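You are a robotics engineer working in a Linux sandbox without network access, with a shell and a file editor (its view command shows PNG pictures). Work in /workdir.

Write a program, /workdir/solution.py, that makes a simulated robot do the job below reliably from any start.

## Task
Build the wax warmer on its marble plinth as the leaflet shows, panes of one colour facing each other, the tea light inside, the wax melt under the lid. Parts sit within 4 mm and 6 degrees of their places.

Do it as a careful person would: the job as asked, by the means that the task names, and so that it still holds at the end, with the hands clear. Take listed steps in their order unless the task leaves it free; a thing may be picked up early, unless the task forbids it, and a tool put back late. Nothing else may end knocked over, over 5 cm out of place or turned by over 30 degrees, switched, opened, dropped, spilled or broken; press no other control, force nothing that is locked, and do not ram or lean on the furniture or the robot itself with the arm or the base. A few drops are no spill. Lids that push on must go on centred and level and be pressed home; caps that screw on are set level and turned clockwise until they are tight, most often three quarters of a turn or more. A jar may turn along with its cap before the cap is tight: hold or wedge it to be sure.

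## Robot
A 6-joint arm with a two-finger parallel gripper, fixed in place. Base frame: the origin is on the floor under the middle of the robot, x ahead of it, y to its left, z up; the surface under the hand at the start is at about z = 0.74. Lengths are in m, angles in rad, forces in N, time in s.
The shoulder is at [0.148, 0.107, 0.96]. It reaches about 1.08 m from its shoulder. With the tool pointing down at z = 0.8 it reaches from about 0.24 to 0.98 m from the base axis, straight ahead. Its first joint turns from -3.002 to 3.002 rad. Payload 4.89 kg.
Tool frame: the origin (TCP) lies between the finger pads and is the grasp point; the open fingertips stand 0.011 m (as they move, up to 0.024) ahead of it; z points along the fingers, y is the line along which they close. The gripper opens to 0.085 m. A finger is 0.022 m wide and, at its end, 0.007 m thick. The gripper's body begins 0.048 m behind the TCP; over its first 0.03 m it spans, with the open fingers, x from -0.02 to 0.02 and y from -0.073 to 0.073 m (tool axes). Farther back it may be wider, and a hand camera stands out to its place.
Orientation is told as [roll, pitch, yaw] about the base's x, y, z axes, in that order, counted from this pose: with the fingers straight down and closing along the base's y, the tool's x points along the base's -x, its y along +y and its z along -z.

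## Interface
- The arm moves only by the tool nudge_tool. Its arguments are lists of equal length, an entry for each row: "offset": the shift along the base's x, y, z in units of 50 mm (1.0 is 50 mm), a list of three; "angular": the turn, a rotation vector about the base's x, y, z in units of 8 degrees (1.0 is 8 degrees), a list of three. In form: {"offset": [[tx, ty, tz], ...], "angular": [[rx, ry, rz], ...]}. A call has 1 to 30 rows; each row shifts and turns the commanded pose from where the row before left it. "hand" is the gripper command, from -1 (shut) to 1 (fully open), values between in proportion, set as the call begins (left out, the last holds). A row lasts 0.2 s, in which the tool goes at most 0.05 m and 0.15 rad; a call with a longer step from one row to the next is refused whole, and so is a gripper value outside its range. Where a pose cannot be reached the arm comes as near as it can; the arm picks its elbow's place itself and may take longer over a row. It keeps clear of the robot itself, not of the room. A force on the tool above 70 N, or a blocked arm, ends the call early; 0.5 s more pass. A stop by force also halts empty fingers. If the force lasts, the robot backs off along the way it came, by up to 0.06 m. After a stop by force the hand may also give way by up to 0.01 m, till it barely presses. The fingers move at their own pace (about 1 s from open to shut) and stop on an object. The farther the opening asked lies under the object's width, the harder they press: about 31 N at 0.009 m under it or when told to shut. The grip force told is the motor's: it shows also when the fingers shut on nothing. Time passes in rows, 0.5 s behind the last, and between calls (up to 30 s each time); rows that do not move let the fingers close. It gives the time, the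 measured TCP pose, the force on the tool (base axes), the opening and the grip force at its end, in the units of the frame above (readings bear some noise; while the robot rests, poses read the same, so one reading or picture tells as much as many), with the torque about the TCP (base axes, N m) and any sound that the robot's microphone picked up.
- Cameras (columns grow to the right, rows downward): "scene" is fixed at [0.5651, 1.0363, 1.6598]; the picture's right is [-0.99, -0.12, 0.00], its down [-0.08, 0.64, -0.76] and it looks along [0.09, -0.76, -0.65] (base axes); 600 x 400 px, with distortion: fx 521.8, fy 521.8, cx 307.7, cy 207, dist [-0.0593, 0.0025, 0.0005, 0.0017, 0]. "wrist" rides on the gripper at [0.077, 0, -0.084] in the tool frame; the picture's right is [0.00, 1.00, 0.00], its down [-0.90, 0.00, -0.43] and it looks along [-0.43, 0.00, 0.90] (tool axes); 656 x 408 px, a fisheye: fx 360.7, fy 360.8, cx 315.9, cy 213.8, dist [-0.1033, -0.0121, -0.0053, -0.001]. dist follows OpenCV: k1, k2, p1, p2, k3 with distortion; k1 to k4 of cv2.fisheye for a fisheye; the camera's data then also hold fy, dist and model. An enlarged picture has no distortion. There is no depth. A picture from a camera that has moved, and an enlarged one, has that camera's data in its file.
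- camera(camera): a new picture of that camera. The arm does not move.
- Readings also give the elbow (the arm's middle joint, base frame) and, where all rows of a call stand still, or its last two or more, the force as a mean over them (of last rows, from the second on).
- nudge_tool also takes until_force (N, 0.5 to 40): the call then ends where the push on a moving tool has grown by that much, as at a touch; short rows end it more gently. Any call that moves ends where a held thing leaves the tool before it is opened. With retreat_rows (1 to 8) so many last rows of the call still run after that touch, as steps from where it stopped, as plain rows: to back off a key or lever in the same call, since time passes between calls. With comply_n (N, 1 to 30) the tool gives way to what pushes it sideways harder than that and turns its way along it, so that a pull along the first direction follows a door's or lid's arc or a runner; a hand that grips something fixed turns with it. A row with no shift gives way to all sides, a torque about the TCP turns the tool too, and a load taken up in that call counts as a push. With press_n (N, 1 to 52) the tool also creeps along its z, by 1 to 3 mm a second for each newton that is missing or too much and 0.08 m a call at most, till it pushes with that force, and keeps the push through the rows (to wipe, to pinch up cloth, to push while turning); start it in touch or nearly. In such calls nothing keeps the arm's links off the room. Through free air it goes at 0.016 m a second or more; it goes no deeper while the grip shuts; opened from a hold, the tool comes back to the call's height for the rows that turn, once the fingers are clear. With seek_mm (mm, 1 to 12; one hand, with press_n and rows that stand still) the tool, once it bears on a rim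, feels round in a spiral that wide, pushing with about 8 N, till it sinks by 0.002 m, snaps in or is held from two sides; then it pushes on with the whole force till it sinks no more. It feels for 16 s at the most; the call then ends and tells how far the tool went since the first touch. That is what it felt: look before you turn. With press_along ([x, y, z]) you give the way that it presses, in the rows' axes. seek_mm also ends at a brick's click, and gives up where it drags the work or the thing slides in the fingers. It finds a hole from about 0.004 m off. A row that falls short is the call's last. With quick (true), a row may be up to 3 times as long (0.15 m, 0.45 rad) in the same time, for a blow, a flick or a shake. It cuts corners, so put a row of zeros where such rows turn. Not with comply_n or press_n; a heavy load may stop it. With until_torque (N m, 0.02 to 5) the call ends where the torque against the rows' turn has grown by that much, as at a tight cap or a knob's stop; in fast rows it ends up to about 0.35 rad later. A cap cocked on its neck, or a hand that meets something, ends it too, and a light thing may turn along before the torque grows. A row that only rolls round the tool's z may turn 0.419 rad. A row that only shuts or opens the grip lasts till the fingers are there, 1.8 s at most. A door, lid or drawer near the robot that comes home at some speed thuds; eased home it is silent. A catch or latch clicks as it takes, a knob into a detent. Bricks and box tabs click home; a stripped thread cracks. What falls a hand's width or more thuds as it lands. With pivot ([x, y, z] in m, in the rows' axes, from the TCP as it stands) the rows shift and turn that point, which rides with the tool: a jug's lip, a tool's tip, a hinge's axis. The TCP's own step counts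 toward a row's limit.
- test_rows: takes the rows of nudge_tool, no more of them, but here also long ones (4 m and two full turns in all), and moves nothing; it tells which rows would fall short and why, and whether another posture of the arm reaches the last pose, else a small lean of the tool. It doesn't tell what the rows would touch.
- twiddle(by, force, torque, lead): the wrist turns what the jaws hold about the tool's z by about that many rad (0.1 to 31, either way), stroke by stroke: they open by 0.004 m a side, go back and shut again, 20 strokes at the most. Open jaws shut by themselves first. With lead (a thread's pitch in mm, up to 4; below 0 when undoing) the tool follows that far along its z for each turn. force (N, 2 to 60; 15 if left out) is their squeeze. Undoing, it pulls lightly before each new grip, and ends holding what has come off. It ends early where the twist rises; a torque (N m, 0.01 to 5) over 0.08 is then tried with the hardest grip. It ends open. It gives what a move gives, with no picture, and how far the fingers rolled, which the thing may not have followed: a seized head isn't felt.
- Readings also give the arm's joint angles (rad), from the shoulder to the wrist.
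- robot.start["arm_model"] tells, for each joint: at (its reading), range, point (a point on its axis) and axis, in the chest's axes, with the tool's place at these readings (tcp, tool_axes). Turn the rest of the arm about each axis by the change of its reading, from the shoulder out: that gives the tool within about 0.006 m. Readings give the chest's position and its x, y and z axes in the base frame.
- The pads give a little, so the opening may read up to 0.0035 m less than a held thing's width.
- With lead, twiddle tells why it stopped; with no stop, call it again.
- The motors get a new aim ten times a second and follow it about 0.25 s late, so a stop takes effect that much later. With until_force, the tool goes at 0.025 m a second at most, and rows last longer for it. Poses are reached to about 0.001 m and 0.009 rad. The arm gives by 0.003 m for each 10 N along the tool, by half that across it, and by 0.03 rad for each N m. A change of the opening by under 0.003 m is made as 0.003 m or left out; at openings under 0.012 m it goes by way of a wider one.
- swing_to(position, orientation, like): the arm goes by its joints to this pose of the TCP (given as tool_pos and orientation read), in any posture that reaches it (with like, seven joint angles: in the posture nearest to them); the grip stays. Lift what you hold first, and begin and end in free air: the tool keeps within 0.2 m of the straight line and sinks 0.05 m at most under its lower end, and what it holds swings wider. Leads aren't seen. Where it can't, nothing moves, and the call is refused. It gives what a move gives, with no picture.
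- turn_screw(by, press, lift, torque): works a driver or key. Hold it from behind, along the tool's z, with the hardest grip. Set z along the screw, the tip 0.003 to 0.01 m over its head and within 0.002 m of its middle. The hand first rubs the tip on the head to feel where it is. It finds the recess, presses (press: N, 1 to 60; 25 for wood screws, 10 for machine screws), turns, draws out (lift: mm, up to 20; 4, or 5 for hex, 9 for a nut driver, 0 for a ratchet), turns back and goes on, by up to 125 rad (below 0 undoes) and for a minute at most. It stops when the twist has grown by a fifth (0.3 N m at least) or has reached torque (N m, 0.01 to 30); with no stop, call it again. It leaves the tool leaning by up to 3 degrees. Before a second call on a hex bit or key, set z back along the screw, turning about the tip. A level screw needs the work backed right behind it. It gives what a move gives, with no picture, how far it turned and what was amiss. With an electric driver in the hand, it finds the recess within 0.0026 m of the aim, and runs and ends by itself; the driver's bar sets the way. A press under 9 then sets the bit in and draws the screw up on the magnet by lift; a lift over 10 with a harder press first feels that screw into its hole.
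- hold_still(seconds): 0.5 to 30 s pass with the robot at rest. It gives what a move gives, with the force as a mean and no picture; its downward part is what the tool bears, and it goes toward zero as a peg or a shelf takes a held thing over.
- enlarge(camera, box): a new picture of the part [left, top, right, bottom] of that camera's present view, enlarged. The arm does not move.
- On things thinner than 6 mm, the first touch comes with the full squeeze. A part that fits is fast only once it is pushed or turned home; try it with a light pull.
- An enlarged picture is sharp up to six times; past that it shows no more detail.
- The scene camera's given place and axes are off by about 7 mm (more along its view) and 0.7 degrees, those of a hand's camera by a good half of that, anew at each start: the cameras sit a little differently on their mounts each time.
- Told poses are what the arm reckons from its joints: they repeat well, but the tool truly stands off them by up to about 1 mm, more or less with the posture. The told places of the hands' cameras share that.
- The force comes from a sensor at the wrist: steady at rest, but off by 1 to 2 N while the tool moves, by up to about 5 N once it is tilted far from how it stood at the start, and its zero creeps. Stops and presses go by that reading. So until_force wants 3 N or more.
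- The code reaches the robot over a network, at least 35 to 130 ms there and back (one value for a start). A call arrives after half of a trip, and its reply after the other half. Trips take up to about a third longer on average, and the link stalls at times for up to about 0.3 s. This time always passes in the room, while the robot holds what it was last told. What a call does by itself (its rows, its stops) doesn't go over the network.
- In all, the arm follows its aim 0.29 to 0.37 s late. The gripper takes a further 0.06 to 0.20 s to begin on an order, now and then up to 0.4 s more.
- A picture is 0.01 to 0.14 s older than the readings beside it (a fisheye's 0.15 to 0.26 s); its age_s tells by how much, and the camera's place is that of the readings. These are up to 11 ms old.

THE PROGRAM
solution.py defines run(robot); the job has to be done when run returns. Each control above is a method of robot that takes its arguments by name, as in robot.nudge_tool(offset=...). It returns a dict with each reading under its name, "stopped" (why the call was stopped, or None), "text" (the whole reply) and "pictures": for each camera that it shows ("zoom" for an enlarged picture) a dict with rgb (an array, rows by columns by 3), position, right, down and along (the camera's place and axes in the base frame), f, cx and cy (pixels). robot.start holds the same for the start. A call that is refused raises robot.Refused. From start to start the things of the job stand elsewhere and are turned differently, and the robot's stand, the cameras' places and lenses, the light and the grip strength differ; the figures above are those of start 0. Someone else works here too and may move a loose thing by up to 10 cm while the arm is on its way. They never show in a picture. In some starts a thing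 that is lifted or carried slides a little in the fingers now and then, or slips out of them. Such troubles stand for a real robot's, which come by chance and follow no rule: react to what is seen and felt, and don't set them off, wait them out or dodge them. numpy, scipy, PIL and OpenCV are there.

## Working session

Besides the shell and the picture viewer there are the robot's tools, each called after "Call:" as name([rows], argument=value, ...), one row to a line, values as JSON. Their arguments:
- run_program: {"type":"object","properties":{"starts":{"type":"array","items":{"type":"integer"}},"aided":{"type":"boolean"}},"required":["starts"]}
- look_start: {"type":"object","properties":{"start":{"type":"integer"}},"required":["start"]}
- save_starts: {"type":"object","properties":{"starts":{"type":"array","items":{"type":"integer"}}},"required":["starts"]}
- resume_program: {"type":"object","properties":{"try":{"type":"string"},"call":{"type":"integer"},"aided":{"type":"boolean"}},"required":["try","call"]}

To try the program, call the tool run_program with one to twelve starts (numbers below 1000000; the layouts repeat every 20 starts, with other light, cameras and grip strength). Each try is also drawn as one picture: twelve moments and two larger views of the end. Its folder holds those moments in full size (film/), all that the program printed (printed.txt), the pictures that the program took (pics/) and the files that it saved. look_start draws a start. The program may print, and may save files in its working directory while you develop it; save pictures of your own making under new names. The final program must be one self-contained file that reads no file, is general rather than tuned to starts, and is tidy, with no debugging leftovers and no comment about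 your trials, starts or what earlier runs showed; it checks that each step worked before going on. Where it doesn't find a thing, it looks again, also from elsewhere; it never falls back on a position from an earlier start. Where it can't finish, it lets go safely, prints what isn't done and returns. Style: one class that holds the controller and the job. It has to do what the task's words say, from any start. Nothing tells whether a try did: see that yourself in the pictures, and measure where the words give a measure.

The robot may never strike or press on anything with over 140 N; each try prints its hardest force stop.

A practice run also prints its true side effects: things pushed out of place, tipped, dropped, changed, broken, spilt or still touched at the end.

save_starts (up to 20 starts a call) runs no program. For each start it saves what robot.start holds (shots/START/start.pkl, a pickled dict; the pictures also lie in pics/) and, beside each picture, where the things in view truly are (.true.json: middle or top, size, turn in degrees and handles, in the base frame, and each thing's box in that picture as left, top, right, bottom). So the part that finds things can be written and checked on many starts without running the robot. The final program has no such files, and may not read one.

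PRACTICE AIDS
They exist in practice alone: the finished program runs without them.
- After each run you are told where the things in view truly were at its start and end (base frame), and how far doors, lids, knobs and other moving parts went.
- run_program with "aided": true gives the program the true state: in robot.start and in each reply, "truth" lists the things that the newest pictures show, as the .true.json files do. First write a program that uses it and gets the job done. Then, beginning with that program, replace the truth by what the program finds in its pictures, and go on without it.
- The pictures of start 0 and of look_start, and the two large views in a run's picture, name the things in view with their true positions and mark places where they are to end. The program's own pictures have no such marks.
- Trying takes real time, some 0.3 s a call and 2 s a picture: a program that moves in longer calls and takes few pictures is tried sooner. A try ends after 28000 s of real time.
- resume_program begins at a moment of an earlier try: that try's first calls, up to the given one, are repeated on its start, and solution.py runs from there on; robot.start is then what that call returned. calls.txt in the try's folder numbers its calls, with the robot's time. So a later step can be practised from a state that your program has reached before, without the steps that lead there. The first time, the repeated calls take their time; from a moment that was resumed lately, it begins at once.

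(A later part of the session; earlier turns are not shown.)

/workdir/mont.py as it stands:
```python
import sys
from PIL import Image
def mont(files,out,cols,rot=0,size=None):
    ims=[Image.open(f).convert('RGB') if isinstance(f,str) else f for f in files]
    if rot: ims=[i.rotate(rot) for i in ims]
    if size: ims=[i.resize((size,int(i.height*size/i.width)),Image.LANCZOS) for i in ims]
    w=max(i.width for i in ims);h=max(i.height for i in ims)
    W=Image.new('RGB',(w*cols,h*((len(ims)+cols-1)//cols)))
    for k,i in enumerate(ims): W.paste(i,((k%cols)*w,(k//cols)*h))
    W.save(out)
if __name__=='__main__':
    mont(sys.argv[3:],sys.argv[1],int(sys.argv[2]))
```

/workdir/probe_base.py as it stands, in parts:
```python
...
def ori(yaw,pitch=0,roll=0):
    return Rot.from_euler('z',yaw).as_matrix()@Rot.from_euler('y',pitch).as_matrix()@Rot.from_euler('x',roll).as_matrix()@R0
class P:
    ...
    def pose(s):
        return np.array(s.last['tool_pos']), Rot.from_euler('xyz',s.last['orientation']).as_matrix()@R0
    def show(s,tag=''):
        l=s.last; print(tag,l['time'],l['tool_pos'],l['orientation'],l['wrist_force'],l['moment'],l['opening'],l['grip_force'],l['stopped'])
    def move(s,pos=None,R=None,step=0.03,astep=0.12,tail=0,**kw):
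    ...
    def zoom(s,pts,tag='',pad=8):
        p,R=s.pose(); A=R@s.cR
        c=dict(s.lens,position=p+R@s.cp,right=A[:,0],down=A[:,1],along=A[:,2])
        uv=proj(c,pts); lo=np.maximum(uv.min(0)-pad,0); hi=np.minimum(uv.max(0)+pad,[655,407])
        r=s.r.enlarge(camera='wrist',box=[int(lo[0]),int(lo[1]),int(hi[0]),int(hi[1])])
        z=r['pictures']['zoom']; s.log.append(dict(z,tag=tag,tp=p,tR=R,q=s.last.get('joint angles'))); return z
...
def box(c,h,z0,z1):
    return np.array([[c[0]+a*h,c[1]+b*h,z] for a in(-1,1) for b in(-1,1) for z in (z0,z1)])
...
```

```bash
cd /workdir; cat $(ls -d runs/* | tail -1)/printed.txt | cut -c1-130
```

```text
 [0, 0, 0] (0, 0, 0) 4.2 [ 0.  -0.1  0.4] [0. 0. 0.] [-0.429, 0.204, 0.0, 1.854, 2.058, 1.571, -0.431]
 [0, 0, 0] (0, 0, 0) 5.1 [ 0.  -0.1  0.4] [0. 0. 0.] [-0.429, 0.204, 0.0, 1.854, 2.058, 1.571, -0.431]
 [0.2, 0, 0] (0, 0, 0) 6.0 [ 0.  -0.1  0.4] [0. 0. 0.] [-0.429, 0.204, 0.0, 1.854, 2.058, 1.571, -0.431]
 [0.2, 0, 0] (0, 0, 0) 7.0 [ 0.  -0.1  0.4] [0. 0. 0.] [-0.429, 0.204, 0.0, 1.854, 2.058, 1.571, -0.431]
 [0.2, 0, 0] (0, 0, 0) 7.9 [ 0.  -0.1  0.4] [0. 0. 0.] [-0.429, 0.204, 0.0, 1.854, 2.058, 1.571, -0.431]
 [0.2, 0, 0] (0, 0, 0) 8.8 [ 1.4 -0.1  0.2] [0. 0. 0.] [-0.428, 0.208, 0.0, 1.85, 2.058, 1.571, -0.429]
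 [0.2, 0, 0] (0, 0, 0) 9.7 [ 1.4 -0.1  0.4] [0. 0. 0.] [-0.428, 0.208, 0.0, 1.85, 2.058, 1.571, -0.429]
 [0.2, 0, 0] (0, 0, 0) 10.7 [ 1.4 -0.1  0.3] [0. 0. 0.] [-0.428, 0.208, 0.0, 1.85, 2.058, 1.571, -0.429]
 [0.2, 0, 0] (0, 0, 0) 11.6 [ 1.4 -0.1  0.3] [0. 0. 0.] [-0.428, 0.208, 0.0, 1.85, 2.058, 1.571, -0.429]
 [0.2, 0, 0] (0, 0, 0) 12.5 [ 1.4 -0.1  0.3] [0. 0. 0.] [-0.428, 0.208, 0.0, 1.85, 2.058, 1.571, -0.429]
 [-0.4, 0, 0] (0, 0, 0) 13.4 [ 1.4 -0.1  0.3] [0. 0. 0.] [-0.428, 0.208, 0.0, 1.85, 2.058, 1.571, -0.429]
 [-0.4, 0, 0] (0, 0, 0) 14.3 [ 1.4 -0.1  0.3] [0. 0. 0.] [-0.428, 0.208, 0.0, 1.85, 2.058, 1.571, -0.429]
 [-0.4, 0, 0] (0, 0, 0) 15.3 [ 0.  -0.3  0.6] [0. 0. 0.] [-0.429, 0.204, 0.0, 1.854, 2.058, 1.571, -0.431]
 [-0.4, 0, 0] (0, 0, 0) 16.2 [ 0.  -0.3  0.4] [0. 0. 0.] [-0.429, 0.204, 0.0, 1.854, 2.058, 1.571, -0.431]
 [-0.4, 0, 0] (0, 0, 0) 17.1 [ 0.  -0.3  0.5] [0. 0. 0.] [-0.429, 0.204, 0.0, 1.854, 2.058, 1.571, -0.431]
 [-0.4, 0, 0] (0, 0, 0) 18.0 [ 0.  -0.3  0.5] [0. 0. 0.] [-0.429, 0.204, 0.0, 1.854, 2.058, 1.571, -0.431]
 [0, 0.4, 0] (0, 0, 0) 19.0 [-0.7  0.7  0.3] [0. 0. 0.] [-0.429, 0.202, 0.0, 1.855, 2.059, 1.571, -0.429]
 [0, 0.4, 0] (0, 0, 0) 19.9 [-0.7  0.7  0.3] [0. 0. 0.] [-0.429, 0.202, 0.0, 1.855, 2.058, 1.571, -0.429]
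 [0, 0.4, 0] (0, 0, 0) 20.8 [-0.7  0.7  0.3] [0. 0. 0.] [-0.429, 0.202, 0.0, 1.855, 2.058, 1.571, -0.429]
 [0, 0.4, 0] (0, 0, 0) 21.7 [-1.   2.1  0.5] [0. 0. 0.] [-0.426, 0.202, 0.0, 1.857, 2.059, 1.571, -0.428]
 [0, -0.4, 0] (0, 0, 0) 22.6 [-0.7  0.7  0.4] [0. 0. 0.] [-0.429, 0.202, 0.0, 1.855, 2.058, 1.571, -0.429]
 [0, -0.4, 0] (0, 0, 0) 23.6 [-0.7  0.7  0.5] [0. 0. 0.] [-0.429, 0.202, 0.0, 1.855, 2.058, 1.571, -0.429]
 [0, -0.4, 0] (0, 0, 0) 24.5 [-0.7  0.7  0.5] [0. 0. 0.] [-0.429, 0.202, 0.0, 1.855, 2.058, 1.571, -0.429]
 [0, -0.4, 0] (0, 0, 0) 25.4 [-0.7  0.7  0.5] [0. 0. 0.] [-0.429, 0.202, 0.0, 1.855, 2.058, 1.571, -0.429]
 [0, 0, 0.4] (0, 0, 0) 26.3 [-0.7  0.7  0.5] [0. 0. 0.] [-0.429, 0.202, 0.0, 1.855, 2.058, 1.571, -0.429]
 [0, 0, 0.4] (0, 0, 0) 27.3 [-1.3 -0.3  1.5] [0. 0. 0.] [-0.431, 0.201, 0.0, 1.855, 2.056, 1.571, -0.431]
 [0, 0, 0.4] (0, 0, 0) 28.2 [-1.2 -0.3  1.5] [0. 0. 0.] [-0.431, 0.201, 0.0, 1.855, 2.056, 1.571, -0.431]
 [0, 0, -0.4] (0, 0, 0) 29.1 [-1.2 -0.3  1.5] [0. 0. 0.] [-0.431, 0.201, 0.0, 1.855, 2.056, 1.571, -0.431]
 [0, 0, -0.4] (0, 0, 0) 30.0 [-1.4 -0.4  0.6] [0. 0. 0.] [-0.431, 0.202, 0.0, 1.857, 2.058, 1.571, -0.431]
 [0, 0, -0.4] (0, 0, 0) 30.9 [-1.4 -0.4  0.6] [0. 0. 0.] [-0.431, 0.202, 0.0, 1.857, 2.058, 1.571, -0.431]
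 [0, 0, 0] [3, 0, 0] 31.9 [-1.4 -0.4  0.6] [0. 0. 0.] [-0.431, 0.202, 0.0, 1.857, 2.058, 1.571, -0.431]
 [0, 0, 0] [3, 0, 0] 32.8 [-1.4 -0.4  0.6] [0. 0. 0.] [-0.431, 0.202, 0.0, 1.857, 2.058, 1.571, -0.431]
 [0, 0, 0] [3, 0, 0] 33.7 [-1.4 -0.5  0.6] [12.  2.  0.] [-0.436, 0.202, 0.0, 1.854, 2.051, 1.56, -0.436]
 [0, 0, 0] [3, 0, 0] 34.6 [-1.4 -0.5  0.6] [12.  2.  0.] [-0.436, 0.202, 0.0, 1.854, 2.051, 1.56, -0.436]
 [0, 0, 0] [3, 0, 0] 35.6 [-1.4 -0.5  0.6] [12.  2.  0.] [-0.436, 0.202, 0.0, 1.854, 2.051, 1.56, -0.436]
 [0, 0, 0] [-3, 0, 0] 36.5 [-1.4 -0.5  0.6] [12.  2.  0.] [-0.436, 0.202, 0.0, 1.854, 2.051, 1.56, -0.436]
 [0, 0, 0] [-3, 0, 0] 37.4 [-1.4 -0.5  0.7] [12.  2.  0.] [-0.436, 0.202, 0.0, 1.854, 2.051, 1.56, -0.436]
 [0, 0, 0] [-3, 0, 0] 38.3 [-1.4 -0.5  0.7] [12.  2.  0.] [-0.436, 0.202, 0.0, 1.854, 2.051, 1.56, -0.436]
 [0, 0, 0] [-3, 0, 0] 39.2 [-1.3 -0.4  0.7] [0. 0. 0.] [-0.431, 0.202, 0.0, 1.857, 2.059, 1.571, -0.431]
 [0, 0, 0] [-3, 0, 0] 40.2 [-1.4 -0.4  0.7] [0. 0. 0.] [-0.431, 0.202, 0.0, 1.857, 2.058, 1.571, -0.431]
 [0, 0, 0] [0, 3, 0] 41.1 [-1.4 -0.4  0.7] [0. 0. 0.] [-0.431, 0.202, 0.0, 1.857, 2.058, 1.571, -0.431]
 [0, 0, 0] [0, 3, 0] 42.0 [-1.4 -0.4  0.7] [0. 0. 0.] [-0.431, 0.202, 0.0, 1.857, 2.058, 1.571, -0.431]
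 [0, 0, 0] [0, 3, 0] 42.9 [-1.4 -0.3  0.6] [ 0. 12.  0.] [-0.428, 0.208, 0.0, 1.847, 2.042, 1.576, -0.429]
 [0, 0, 0] [0, 3, 0] 43.9 [-1.2 -0.3  0.7] [ 0. 12.  0.] [-0.428, 0.208, 0.0, 1.847, 2.044, 1.576, -0.429]
 [0, 0, 0] [0, 3, 0] 44.8 [-1.3 -0.3  0.7] [ 0. 12.  0.] [-0.428, 0.208, 0.0, 1.847, 2.044, 1.576, -0.429]
 [0, 0, 0] [0, -3, 0] 45.7 [-1.3 -0.3  0.7] [ 0. 12.  0.] [-0.428, 0.208, 0.0, 1.847, 2.044, 1.576, -0.429]
 [0, 0, 0] [0, -3, 0] 46.6 [-1.2 -0.3  0.7] [ 0. 12.  0.] [-0.428, 0.208, 0.0, 1.847, 2.044, 1.576, -0.429]
 [0, 0, 0] [0, -3, 0] 47.5 [-1.2 -0.3  0.7] [ 0. 12.  0.] [-0.428, 0.208, 0.0, 1.847, 2.044, 1.576, -0.429]
 [0, 0, 0] [0, -3, 0] 48.5 [-1.  -0.3  0.8] [0. 0. 0.] [-0.431, 0.202, 0.0, 1.857, 2.059, 1.571, -0.431]
 [0, 0, 0] [0, -3, 0] 49.4 [-1.2 -0.3  0.7] [0. 0. 0.] [-0.431, 0.202, 0.0, 1.857, 2.058, 1.571, -0.431]
 [0, 0, 0] [0, 0, 3] 50.3 [-1.2 -0.3  0.7] [0. 0. 0.] [-0.431, 0.202, 0.0, 1.857, 2.058, 1.571, -0.431]
 [0, 0, 0] [0, 0, 3] 51.2 [-1.2 -0.3  0.7] [ 0.  0. 11.] [-0.431, 0.202, 0.0, 1.857, 2.058, 1.571, -0.44]
 [0, 0, 0] [0, 0, 3] 52.2 [-1.2 -0.3  0.7] [0. 0. 9.] [-0.431, 0.202, 0.0, 1.857, 2.058, 1.571, -0.44]
 [0, 0, 0] [0, 0, -3] 53.1 [-1.1 -0.3  0.7] [0. 0. 9.] [-0.431, 0.202, 0.0, 1.857, 2.058, 1.571, -0.44]
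 [0, 0, 0] [0, 0, -3] 54.0 [-1.1 -0.3  0.7] [0. 0. 0.] [-0.431, 0.202, 0.0, 1.857, 2.058, 1.571, -0.431]
 [0, 0, 0] [0, 0, -3] 54.9 [-1.1 -0.3  0.7] [0. 0. 0.] [-0.431, 0.202, 0.0, 1.857, 2.058, 1.571, -0.431]
 [0, 0, 30] (0, 0, 0) 56.0 [-1.2  0.2 30.1] [0. 0. 0.] [-0.431, 0.169, 0.0, 1.812, 1.983, 1.571, -0.431]
 [0, 0, -30] (0, 0, 0) 57.2 [-0.5 -0.2  0.3] [0. 0. 0.] [-0.431, 0.202, 0.0, 1.855, 2.059, 1.571, -0.431]
 [0, 0, 0] (0, 0, 0) 58.1 [-0.7 -0.2  0.4] [0. 0. 0.] [-0.431, 0.202, 0.0, 1.857, 2.059, 1.571, -0.431]
 [30, 0, 0] (0, 0, 0) 59.2 [29.5  0.   0.1] [0. 2. 0.] [-0.407, 0.271, 0.0, 1.77, 2.039, 1.571, -0.408]
 [-30, 0, 0] (0, 0, 0) 60.3 [-0.3 -0.1  0.3] [ 0. -2.  0.] [-0.431, 0.204, 0.0, 1.857, 2.061, 1.569, -0.431]
 [0, 0, 0] (0, 0, 0) 61.2 [-0.2  0.   0.2] [0. 0. 0.] [-0.429, 0.204, 0.0, 1.855, 2.059, 1.571, -0.431]
 [0, 30, 0] (0, 0, 0) 62.4 [-0.8 30.  -0.4] [-2.  0.  0.] [-0.377, 0.194, 0.0, 1.869, 2.063, 1.573, -0.379]
 [0, -30, 0] (0, 0, 0) 63.5 [-0.9  0.   0.5] [2. 0. 0.] [-0.431, 0.202, 0.0, 1.855, 2.058, 1.569, -0.431]
 [0, 0, 0] (0, 0, 0) 64.4 [-0.9  0.1  0.5] [0. 0. 0.] [-0.431, 0.202, 0.0, 1.857, 2.059, 1.571, -0.431]
 [0, 0, 30] (0, 0, 0) 65.5 [-1.3  0.1 30.7] [0. 0. 0.] [-0.431, 0.169, 0.0, 1.812, 1.981, 1.571, -0.431]
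 [0, 0, -30] (0, 0, 0) 66.7 [-0.4  0.   0.3] [0. 0. 0.] [-0.429, 0.204, 0.0, 1.855, 2.059, 1.571, -0.431]
 [0, 0, 0] (0, 0, 0) 67.6 [-0.5  0.   0.3] [0. 0. 0.] [-0.429, 0.202, 0.0, 1.857, 2.059, 1.571, -0.431]
 [30, 0, 0] (0, 0, 0) 68.7 [29.   0.4  0. ] [0. 2. 0.] [-0.407, 0.269, 0.0, 1.773, 2.039, 1.571, -0.408]
 [-30, 0, 0] (0, 0, 0) 69.8 [-0.2  0.1  0.4] [ 0. -2.  0.] [-0.429, 0.202, 0.0, 1.857, 2.061, 1.569, -0.431]
 [0, 0, 0] (0, 0, 0) 70.8 [-0.1  0.2  0.2] [0. 0. 0.] [-0.429, 0.204, 0.0, 1.855, 2.059, 1.571, -0.429]
 [0, 30, 0] (0, 0, 0) 71.9 [-0.7 30.1 -0.1] [-2.  0.  0.] [-0.377, 0.194, 0.0, 1.869, 2.063, 1.573, -0.377]
 [0, -30, 0] (0, 0, 0) 73.0 [-0.8 -0.1  0.5] [2. 0. 0.] [-0.431, 0.202, 0.0, 1.855, 2.058, 1.569, -0.431]
 [0, 0, 0] (0, 0, 0) 73.9 [-0.8  0.1  0.5] [0. 0. 0.] [-0.429, 0.202, 0.0, 1.857, 2.059, 1.571, -0.431]
 [0, 0, 30] (0, 0, 0) 75.0 [-1.   0.5 30.7] [0. 0. 0.] [-0.429, 0.169, 0.0, 1.812, 1.981, 1.571, -0.431]
 [0, 0, -5] (0, 0, 0) 76.2 [-0.5 -0.1 25.4] [0. 0. 0.] [-0.429, 0.176, 0.0, 1.817, 1.995, 1.571, -0.431]
 [0, 0, -5] (0, 0, 0) 77.3 [-0.4  0.1 20.5] [0. 0. 0.] [-0.429, 0.182, 0.0, 1.826, 2.007, 1.571, -0.431]
 [0, 0, -5] (0, 0, 0) 78.4 [-0.5  0.1 14.9] [0. 0. 0.] [-0.429, 0.187, 0.0, 1.833, 2.021, 1.571, -0.431]
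 [0, 0, -5] (0, 0, 0) 79.5 [-0.8  0.1  9.7] [0. 0. 0.] [-0.429, 0.192, 0.0, 1.841, 2.033, 1.571, -0.431]
 [0, 0, -5] (0, 0, 0) 80.7 [-0.8  0.3  5.9] [0. 0. 0.] [-0.429, 0.197, 0.0, 1.848, 2.046, 1.571, -0.431]
 [0, 0, -5] (0, 0, 0) 81.8 [-0.3  0.1  0.3] [0. 0. 0.] [-0.429, 0.204, 0.0, 1.855, 2.059, 1.571, -0.431]
 [0, 0, 30] (0, 0, 0) 82.9 [-0.6  0.4 30.4] [0. 0. 0.] [-0.429, 0.171, 0.0, 1.81, 1.983, 1.571, -0.431]
 [0, 0, -10] (0, 0, 0) 84.0 [-0.2  0.3 20.6] [0. 0. 0.] [-0.429, 0.182, 0.0, 1.824, 2.005, 1.571, -0.431]
 [0, 0, -10] (0, 0, 0) 85.2 [-0.3  0.4 10.3] [0. 0. 0.] [-0.429, 0.194, 0.0, 1.841, 2.033, 1.571, -0.429]
 [0, 0, -10] (0, 0, 0) 86.3 [-0.3  0.1  0.7] [0. 0. 0.] [-0.429, 0.202, 0.0, 1.855, 2.058, 1.571, -0.429]
```

```bash
cd /workdir; cat probe_base.py > solution.py; cat >> solution.py <<'EOF'
def run(robot):
    a=P(robot); T={}
    def note(tr):
        out={}
        for t in tr or []: out.setdefault(t['name'],[]).append(t)
        for k,v in out.items():
            if len(v)>=len(T.get(k,[])): T[k]=v
    def full(tag):
        r=robot.camera(camera='wrist'); p,R=a.pose(); note(r.get('truth'))
        a.log.append(dict(r['pictures']['wrist'],tag=tag,tp=p,tR=R,truth=r.get('truth')))
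    note(robot.start['truth']); T0=dict(T)
    a.log.append(dict(robot.start['pictures']['scene'],tag='scene'))
    p,R=a.pose(); a.move([p[0],p[1],1.08],step=0.045)
    for x,y in ((0.36,0.3),(0.62,0.3),(0.64,-0.07),(0.38,-0.07),(0.36,-0.44),(0.62,-0.44)):
        a.move([x,y,1.08],ori(0),step=0.045,tail=1); full('survey'); a.show()
    for name in ('marble plinth','grooved post','orange pane','top frame','candle cup','cream tea light','melting dish','wax melt','pierced lid'):
        c=np.mean([t['centre'] for t in T[name]+(T['green pane'] if name=='orange pane' else [])],0)
        z=0.96 if name in ('grooved post','orange pane') else 0.93
        x=c[0]+(0.06 if name=='grooved post' else 0.03)
        if a.pose()[0][0]>0.7: a.move(a.pose()[0]+[-0.06,0,0.06],step=0.045)
        a.move([min(x,0.7),c[1],1.0],ori(0),step=0.045)
        a.move([x,c[1],z],ori(0),step=0.045,tail=1); full('hover '+name)
        if name=='marble plinth': a.zoom(box(c,0.09,0.768,0.768),'zoom '+name)
        elif name=='grooved post': a.zoom(box(c,0.05,0.872,0.872),'zoom '+name)
        elif name=='top frame': a.zoom(box(c,0.09,0.754,0.754),'zoom '+name)
        elif name!='orange pane': a.zoom(box(c,0.035,0.74,0.77),'zoom '+name)
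    pickle.dump((a.log,T,T0),open('log.pkl','wb'))
    print({k:(v[0]['centre'],v[0]['size'],v[0]['yaw'],v[0]['tilt']) for k,v in T.items() if k not in T0})
EOF
```

```text
(no output)
```

Call:
run_program(starts=[20,24], aided=true)

```text
start 20: the program ran to its end; ended at 65 s after 54 calls; force stops 0; side effects: none; picture: runs/006_start20/film.png
truly, at the start (base frame, m): marble plinth middle [0.599, -0.003, 0.754], turned -107.0 degrees; grooved post middle [0.799, 0.057, 0.81], turned -96.0 degrees; grooved post middle [0.794, 0.009, 0.81], turned -96.0 degrees; grooved post middle [0.847, 0.052, 0.81], turned -96.0 degrees; grooved post middle [0.842, 0.004, 0.81], turned -96.0 degrees; orange pane middle [0.727, -0.133, 0.792], turned -6.0 degrees; green pane middle [0.723, -0.173, 0.792], turned -6.0 degrees; orange pane middle [0.718, -0.213, 0.792], turned -6.0 degrees; green pane middle [0.714, -0.253, 0.792], turned -6.0 degrees; top frame middle [0.796, 0.243, 0.747], turned 0.0 degrees; candle cup middle [0.841, -0.182, 0.751], turned -55.0 degrees; cream tea light middle [0.608, -0.326, 0.747], turned -103.0 degrees; melting dish middle [0.772, -0.363, 0.753], turned 82.0 degrees; wax melt middle [0.845, -0.475, 0.749], turned -151.0 degrees; pierced lid middle [0.772, 0.398, 0.759], turned 169.0 degrees; pane stand middle [0.72, -0.193, 0.753], turned -6.0 degrees
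truly, at the end (base frame, m): marble plinth middle [0.599, -0.003, 0.754], turned -107.0 degrees; grooved post middle [0.799, 0.057, 0.81], turned -96.0 degrees; grooved post middle [0.794, 0.009, 0.81], turned -96.0 degrees; grooved post middle [0.847, 0.052, 0.81], turned -96.0 degrees; grooved post middle [0.842, 0.004, 0.81], turned -96.0 degrees; orange pane middle [0.727, -0.133, 0.792], turned -6.0 degrees; green pane middle [0.723, -0.173, 0.792], turned -6.0 degrees; top frame middle [0.796, 0.243, 0.747], turned 0.0 degrees; wax melt middle [0.845, -0.475, 0.749], turned -151.0 degrees; pierced lid middle [0.772, 0.398, 0.759], turned 169.0 degrees; post block middle [0.821, 0.03, 0.755], turned -96.0 degrees
 4.5 [0.3605, 0.2995, 1.0806] [0.0, -0.002, 0.0] [0.3, 0.1, 0.0] [-0.02, 0.03, 0.0] 0.0853 0.1 None
 6.7 [0.6199, 0.3005, 1.0791] [0.0, 0.005, 0.0] [0.0, -0.1, -0.3] [0.01, 0.0, 0.01] 0.0853 0.0 None
 9.4 [0.6393, -0.0713, 1.0804] [0.0, 0.004, 0.0] [-0.2, 0.4, 0.0] [-0.06, -0.03, 0.0] 0.0853 0.0 None
 11.5 [0.3804, -0.0692, 1.0795] [0.0, -0.005, 0.0] [-0.1, 0.6, -0.1] [-0.06, 0.0, 0.0] 0.0853 0.1 None
 14.3 [0.3596, -0.4408, 1.0803] [0.002, -0.003, 0.0] [-0.1, 1.0, -0.9] [-0.13, -0.01, 0.01] 0.0853 0.0 None
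 16.4 [0.6203, -0.4391, 1.0802] [0.0, 0.002, 0.0] [-0.1, 0.4, 0.1] [-0.06, -0.02, 0.0] 0.0853 0.1 None
{'post block': ([0.821, 0.03, 0.755], [0.1, 0.1, 0.03], -96.0, 0)}

start 24: the program ran to its end; ended at 57 s after 51 calls; force stops 0; side effects: none; picture: runs/006_start24/film.png
truly, at the start (base frame, m): marble plinth middle [0.81, 0.02, 0.754], turned 5.0 degrees; grooved post middle [0.576, 0.042, 0.81], turned -66.0 degrees; grooved post middle [0.596, -0.002, 0.81], turned -66.0 degrees; grooved post middle [0.62, 0.061, 0.81], turned -66.0 degrees; grooved post middle [0.639, 0.018, 0.81], turned -66.0 degrees; orange pane middle [0.516, -0.115, 0.792], turned -18.0 degrees; green pane middle [0.503, -0.153, 0.792], turned -18.0 degrees; orange pane middle [0.49, -0.191, 0.792], turned -18.0 degrees; green pane middle [0.478, -0.229, 0.792], turned -18.0 degrees; top frame middle [0.433, 0.326, 0.747], turned 59.0 degrees; candle cup middle [0.669, -0.515, 0.751], turned -96.0 degrees; cream tea light middle [0.782, -0.204, 0.747], turned -7.0 degrees; melting dish middle [0.73, -0.348, 0.753], turned -149.0 degrees; wax melt middle [0.584, -0.366, 0.749], turned -1.0 degrees; pierced lid middle [0.644, 0.238, 0.759], turned 113.0 degrees; pane stand middle [0.497, -0.172, 0.753], turned -18.0 degrees
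truly, at the end (base frame, m): marble plinth middle [0.81, 0.02, 0.754], turned 5.0 degrees; grooved post middle [0.576, 0.042, 0.81], turned -66.0 degrees; grooved post middle [0.596, -0.002, 0.81], turned -66.0 degrees; grooved post middle [0.62, 0.061, 0.81], turned -66.0 degrees; grooved post middle [0.639, 0.018, 0.81], turned -66.0 degrees; orange pane middle [0.516, -0.115, 0.792], turned -18.0 degrees; green pane middle [0.503, -0.153, 0.792], turned -18.0 degrees; orange pane middle [0.49, -0.191, 0.792], turned -18.0 degrees; green pane middle [0.478, -0.229, 0.792], turned -18.0 degrees; top frame middle [0.433, 0.326, 0.747], turned 59.0 degrees; cream tea light middle [0.782, -0.204, 0.747], turned -7.0 degrees; melting dish middle [0.73, -0.348, 0.753], turned -149.0 degrees; pierced lid middle [0.644, 0.238, 0.759], turned 113.0 degrees; post block middle [0.608, 0.03, 0.755], turned -66.0 degrees
 5.0 [0.3591, 0.3002, 1.0803] [-0.001, 0.0, 0.0] [0.1, -0.3, 0.1] [0.03, -0.01, 0.01] 0.0853 0.0 None
 7.2 [0.6207, 0.2998, 1.0794] [0.001, 0.0, -0.002] [0.1, -0.1, 0.1] [0.0, 0.02, 0.0] 0.0853 0.0 None
 10.0 [0.6399, -0.07, 1.0807] [0.001, 0.0, 0.0] [0.3, 0.4, 0.0] [-0.05, 0.05, 0.01] 0.0853 0.0 None
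 12.2 [0.3807, -0.0696, 1.0804] [0.001, -0.002, 0.0] [0.4, -0.2, -0.3] [0.04, 0.05, 0.0] 0.0853 0.1 None
 14.9 [0.3593, -0.4411, 1.0804] [0.002, 0.0, -0.002] [0.4, 0.6, 0.1] [-0.08, 0.07, 0.0] 0.0853 0.0 None
 17.1 [0.6199, -0.4394, 1.079] [0.001, 0.002, 0.0] [0.0, -0.1, -0.2] [0.0, 0.0, 0.01] 0.0853 0.1 None
{'post block': ([0.608, 0.03, 0.755], [0.1, 0.1, 0.03], -66.0, 0), 'leaflet': ([1.004, -0.069, 0.873], [0.42, 0.193, 0.265], -88.0, 0)}
```

```bash
cd /workdir; python3 -c "
from mont import *
import pickle,numpy as np
L,T,T0=pickle.load(open('runs/006_start24/log.pkl','rb'))
mont([Image.fromarray(l['rgb']) for l in L if l['tag']=='survey' or l['tag'].startswith('hover')][:12],'pics/a.png',3,size=560)
"
```

```text
(no output)
```

View /workdir/pics/a.png

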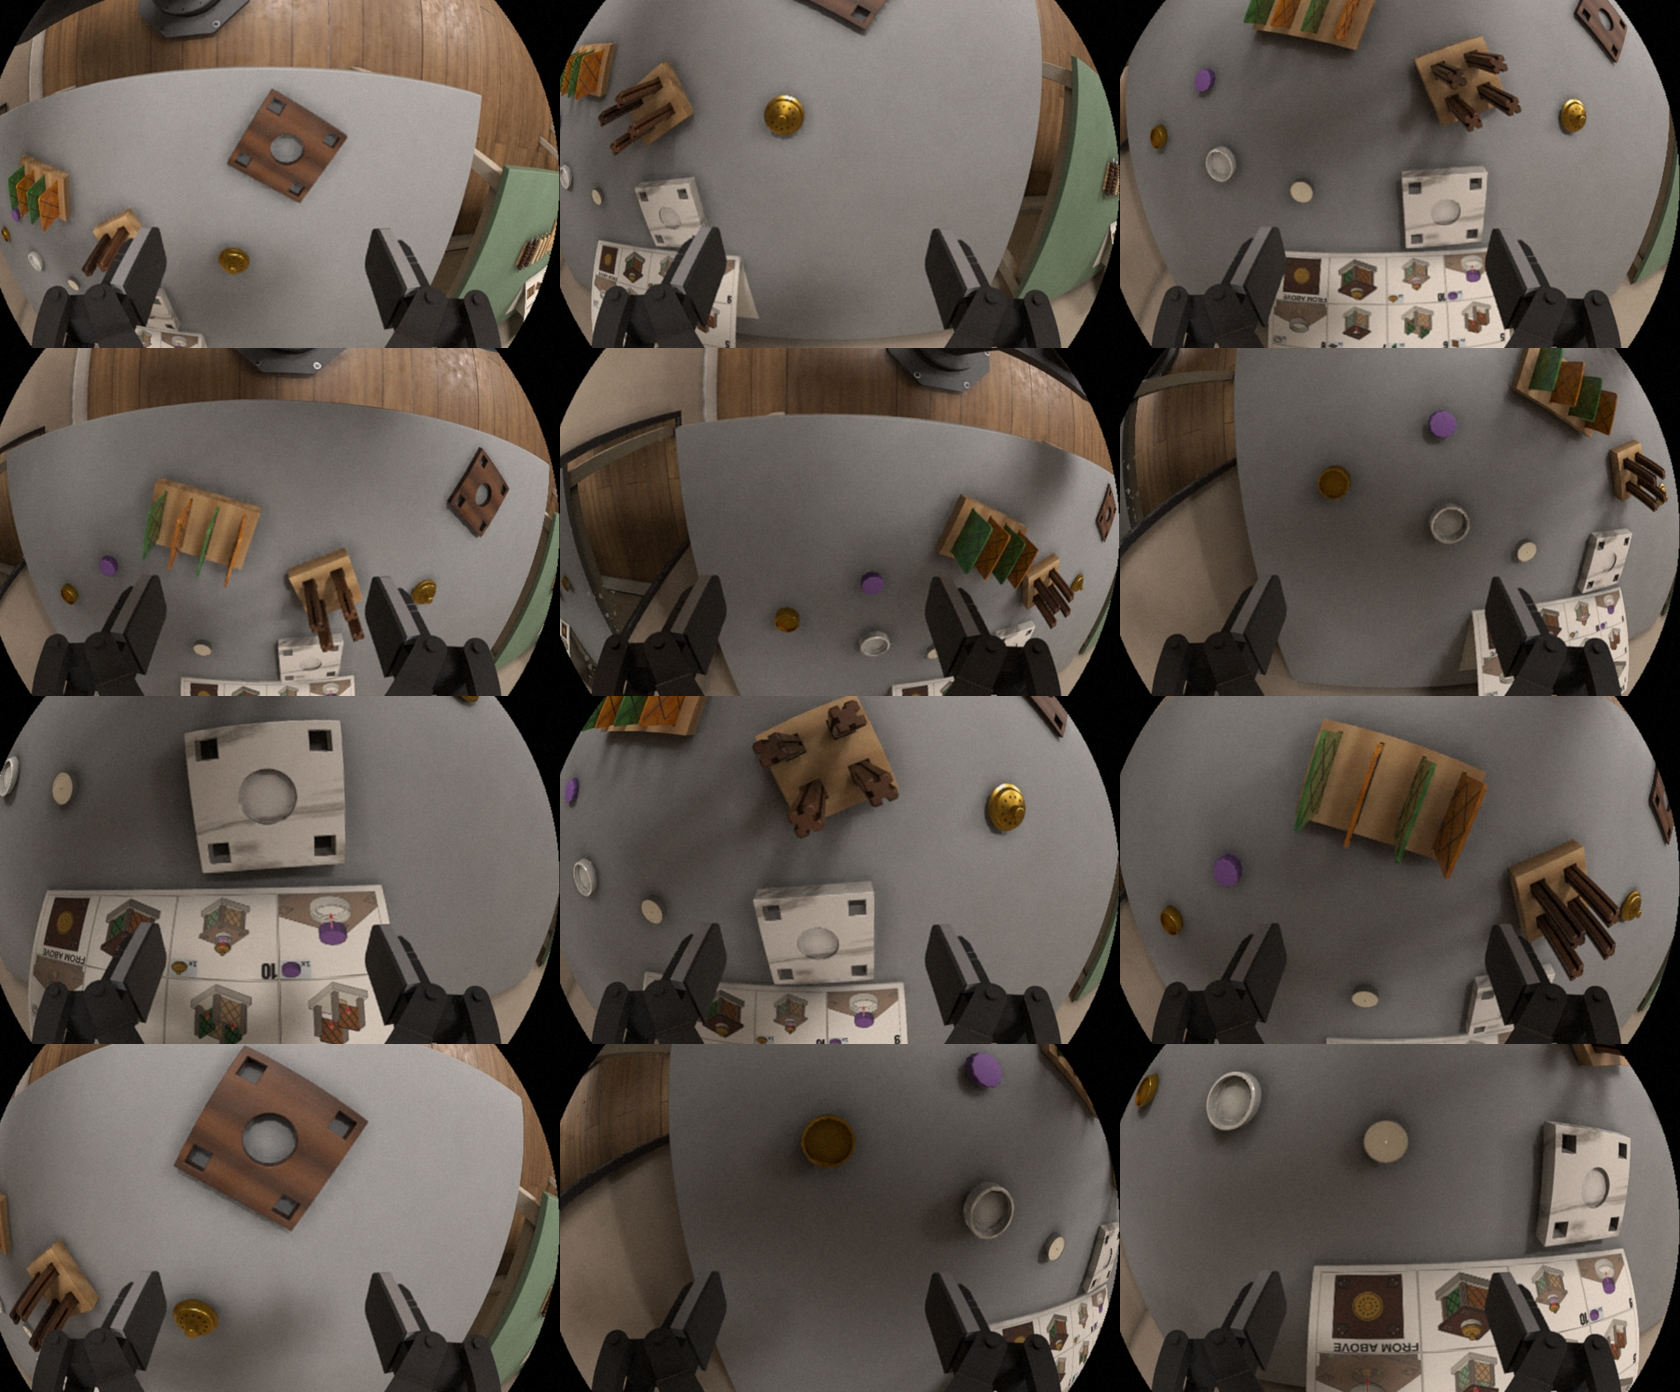

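```bash
cd /workdir; sed -i "s/full('survey'); a.show()/full('survey')/; /print({k:(v\[0\]/d" solution.py; tail -5 solution.py; cp solution.py probe_survey.py
```

```text
        if name=='marble plinth': a.zoom(box(c,0.09,0.768,0.768),'zoom '+name)
        elif name=='grooved post': a.zoom(box(c,0.05,0.872,0.872),'zoom '+name)
        elif name=='top frame': a.zoom(box(c,0.09,0.754,0.754),'zoom '+name)
        elif name!='orange pane': a.zoom(box(c,0.035,0.74,0.77),'zoom '+name)
    pickle.dump((a.log,T,T0),open('log.pkl','wb'))
```

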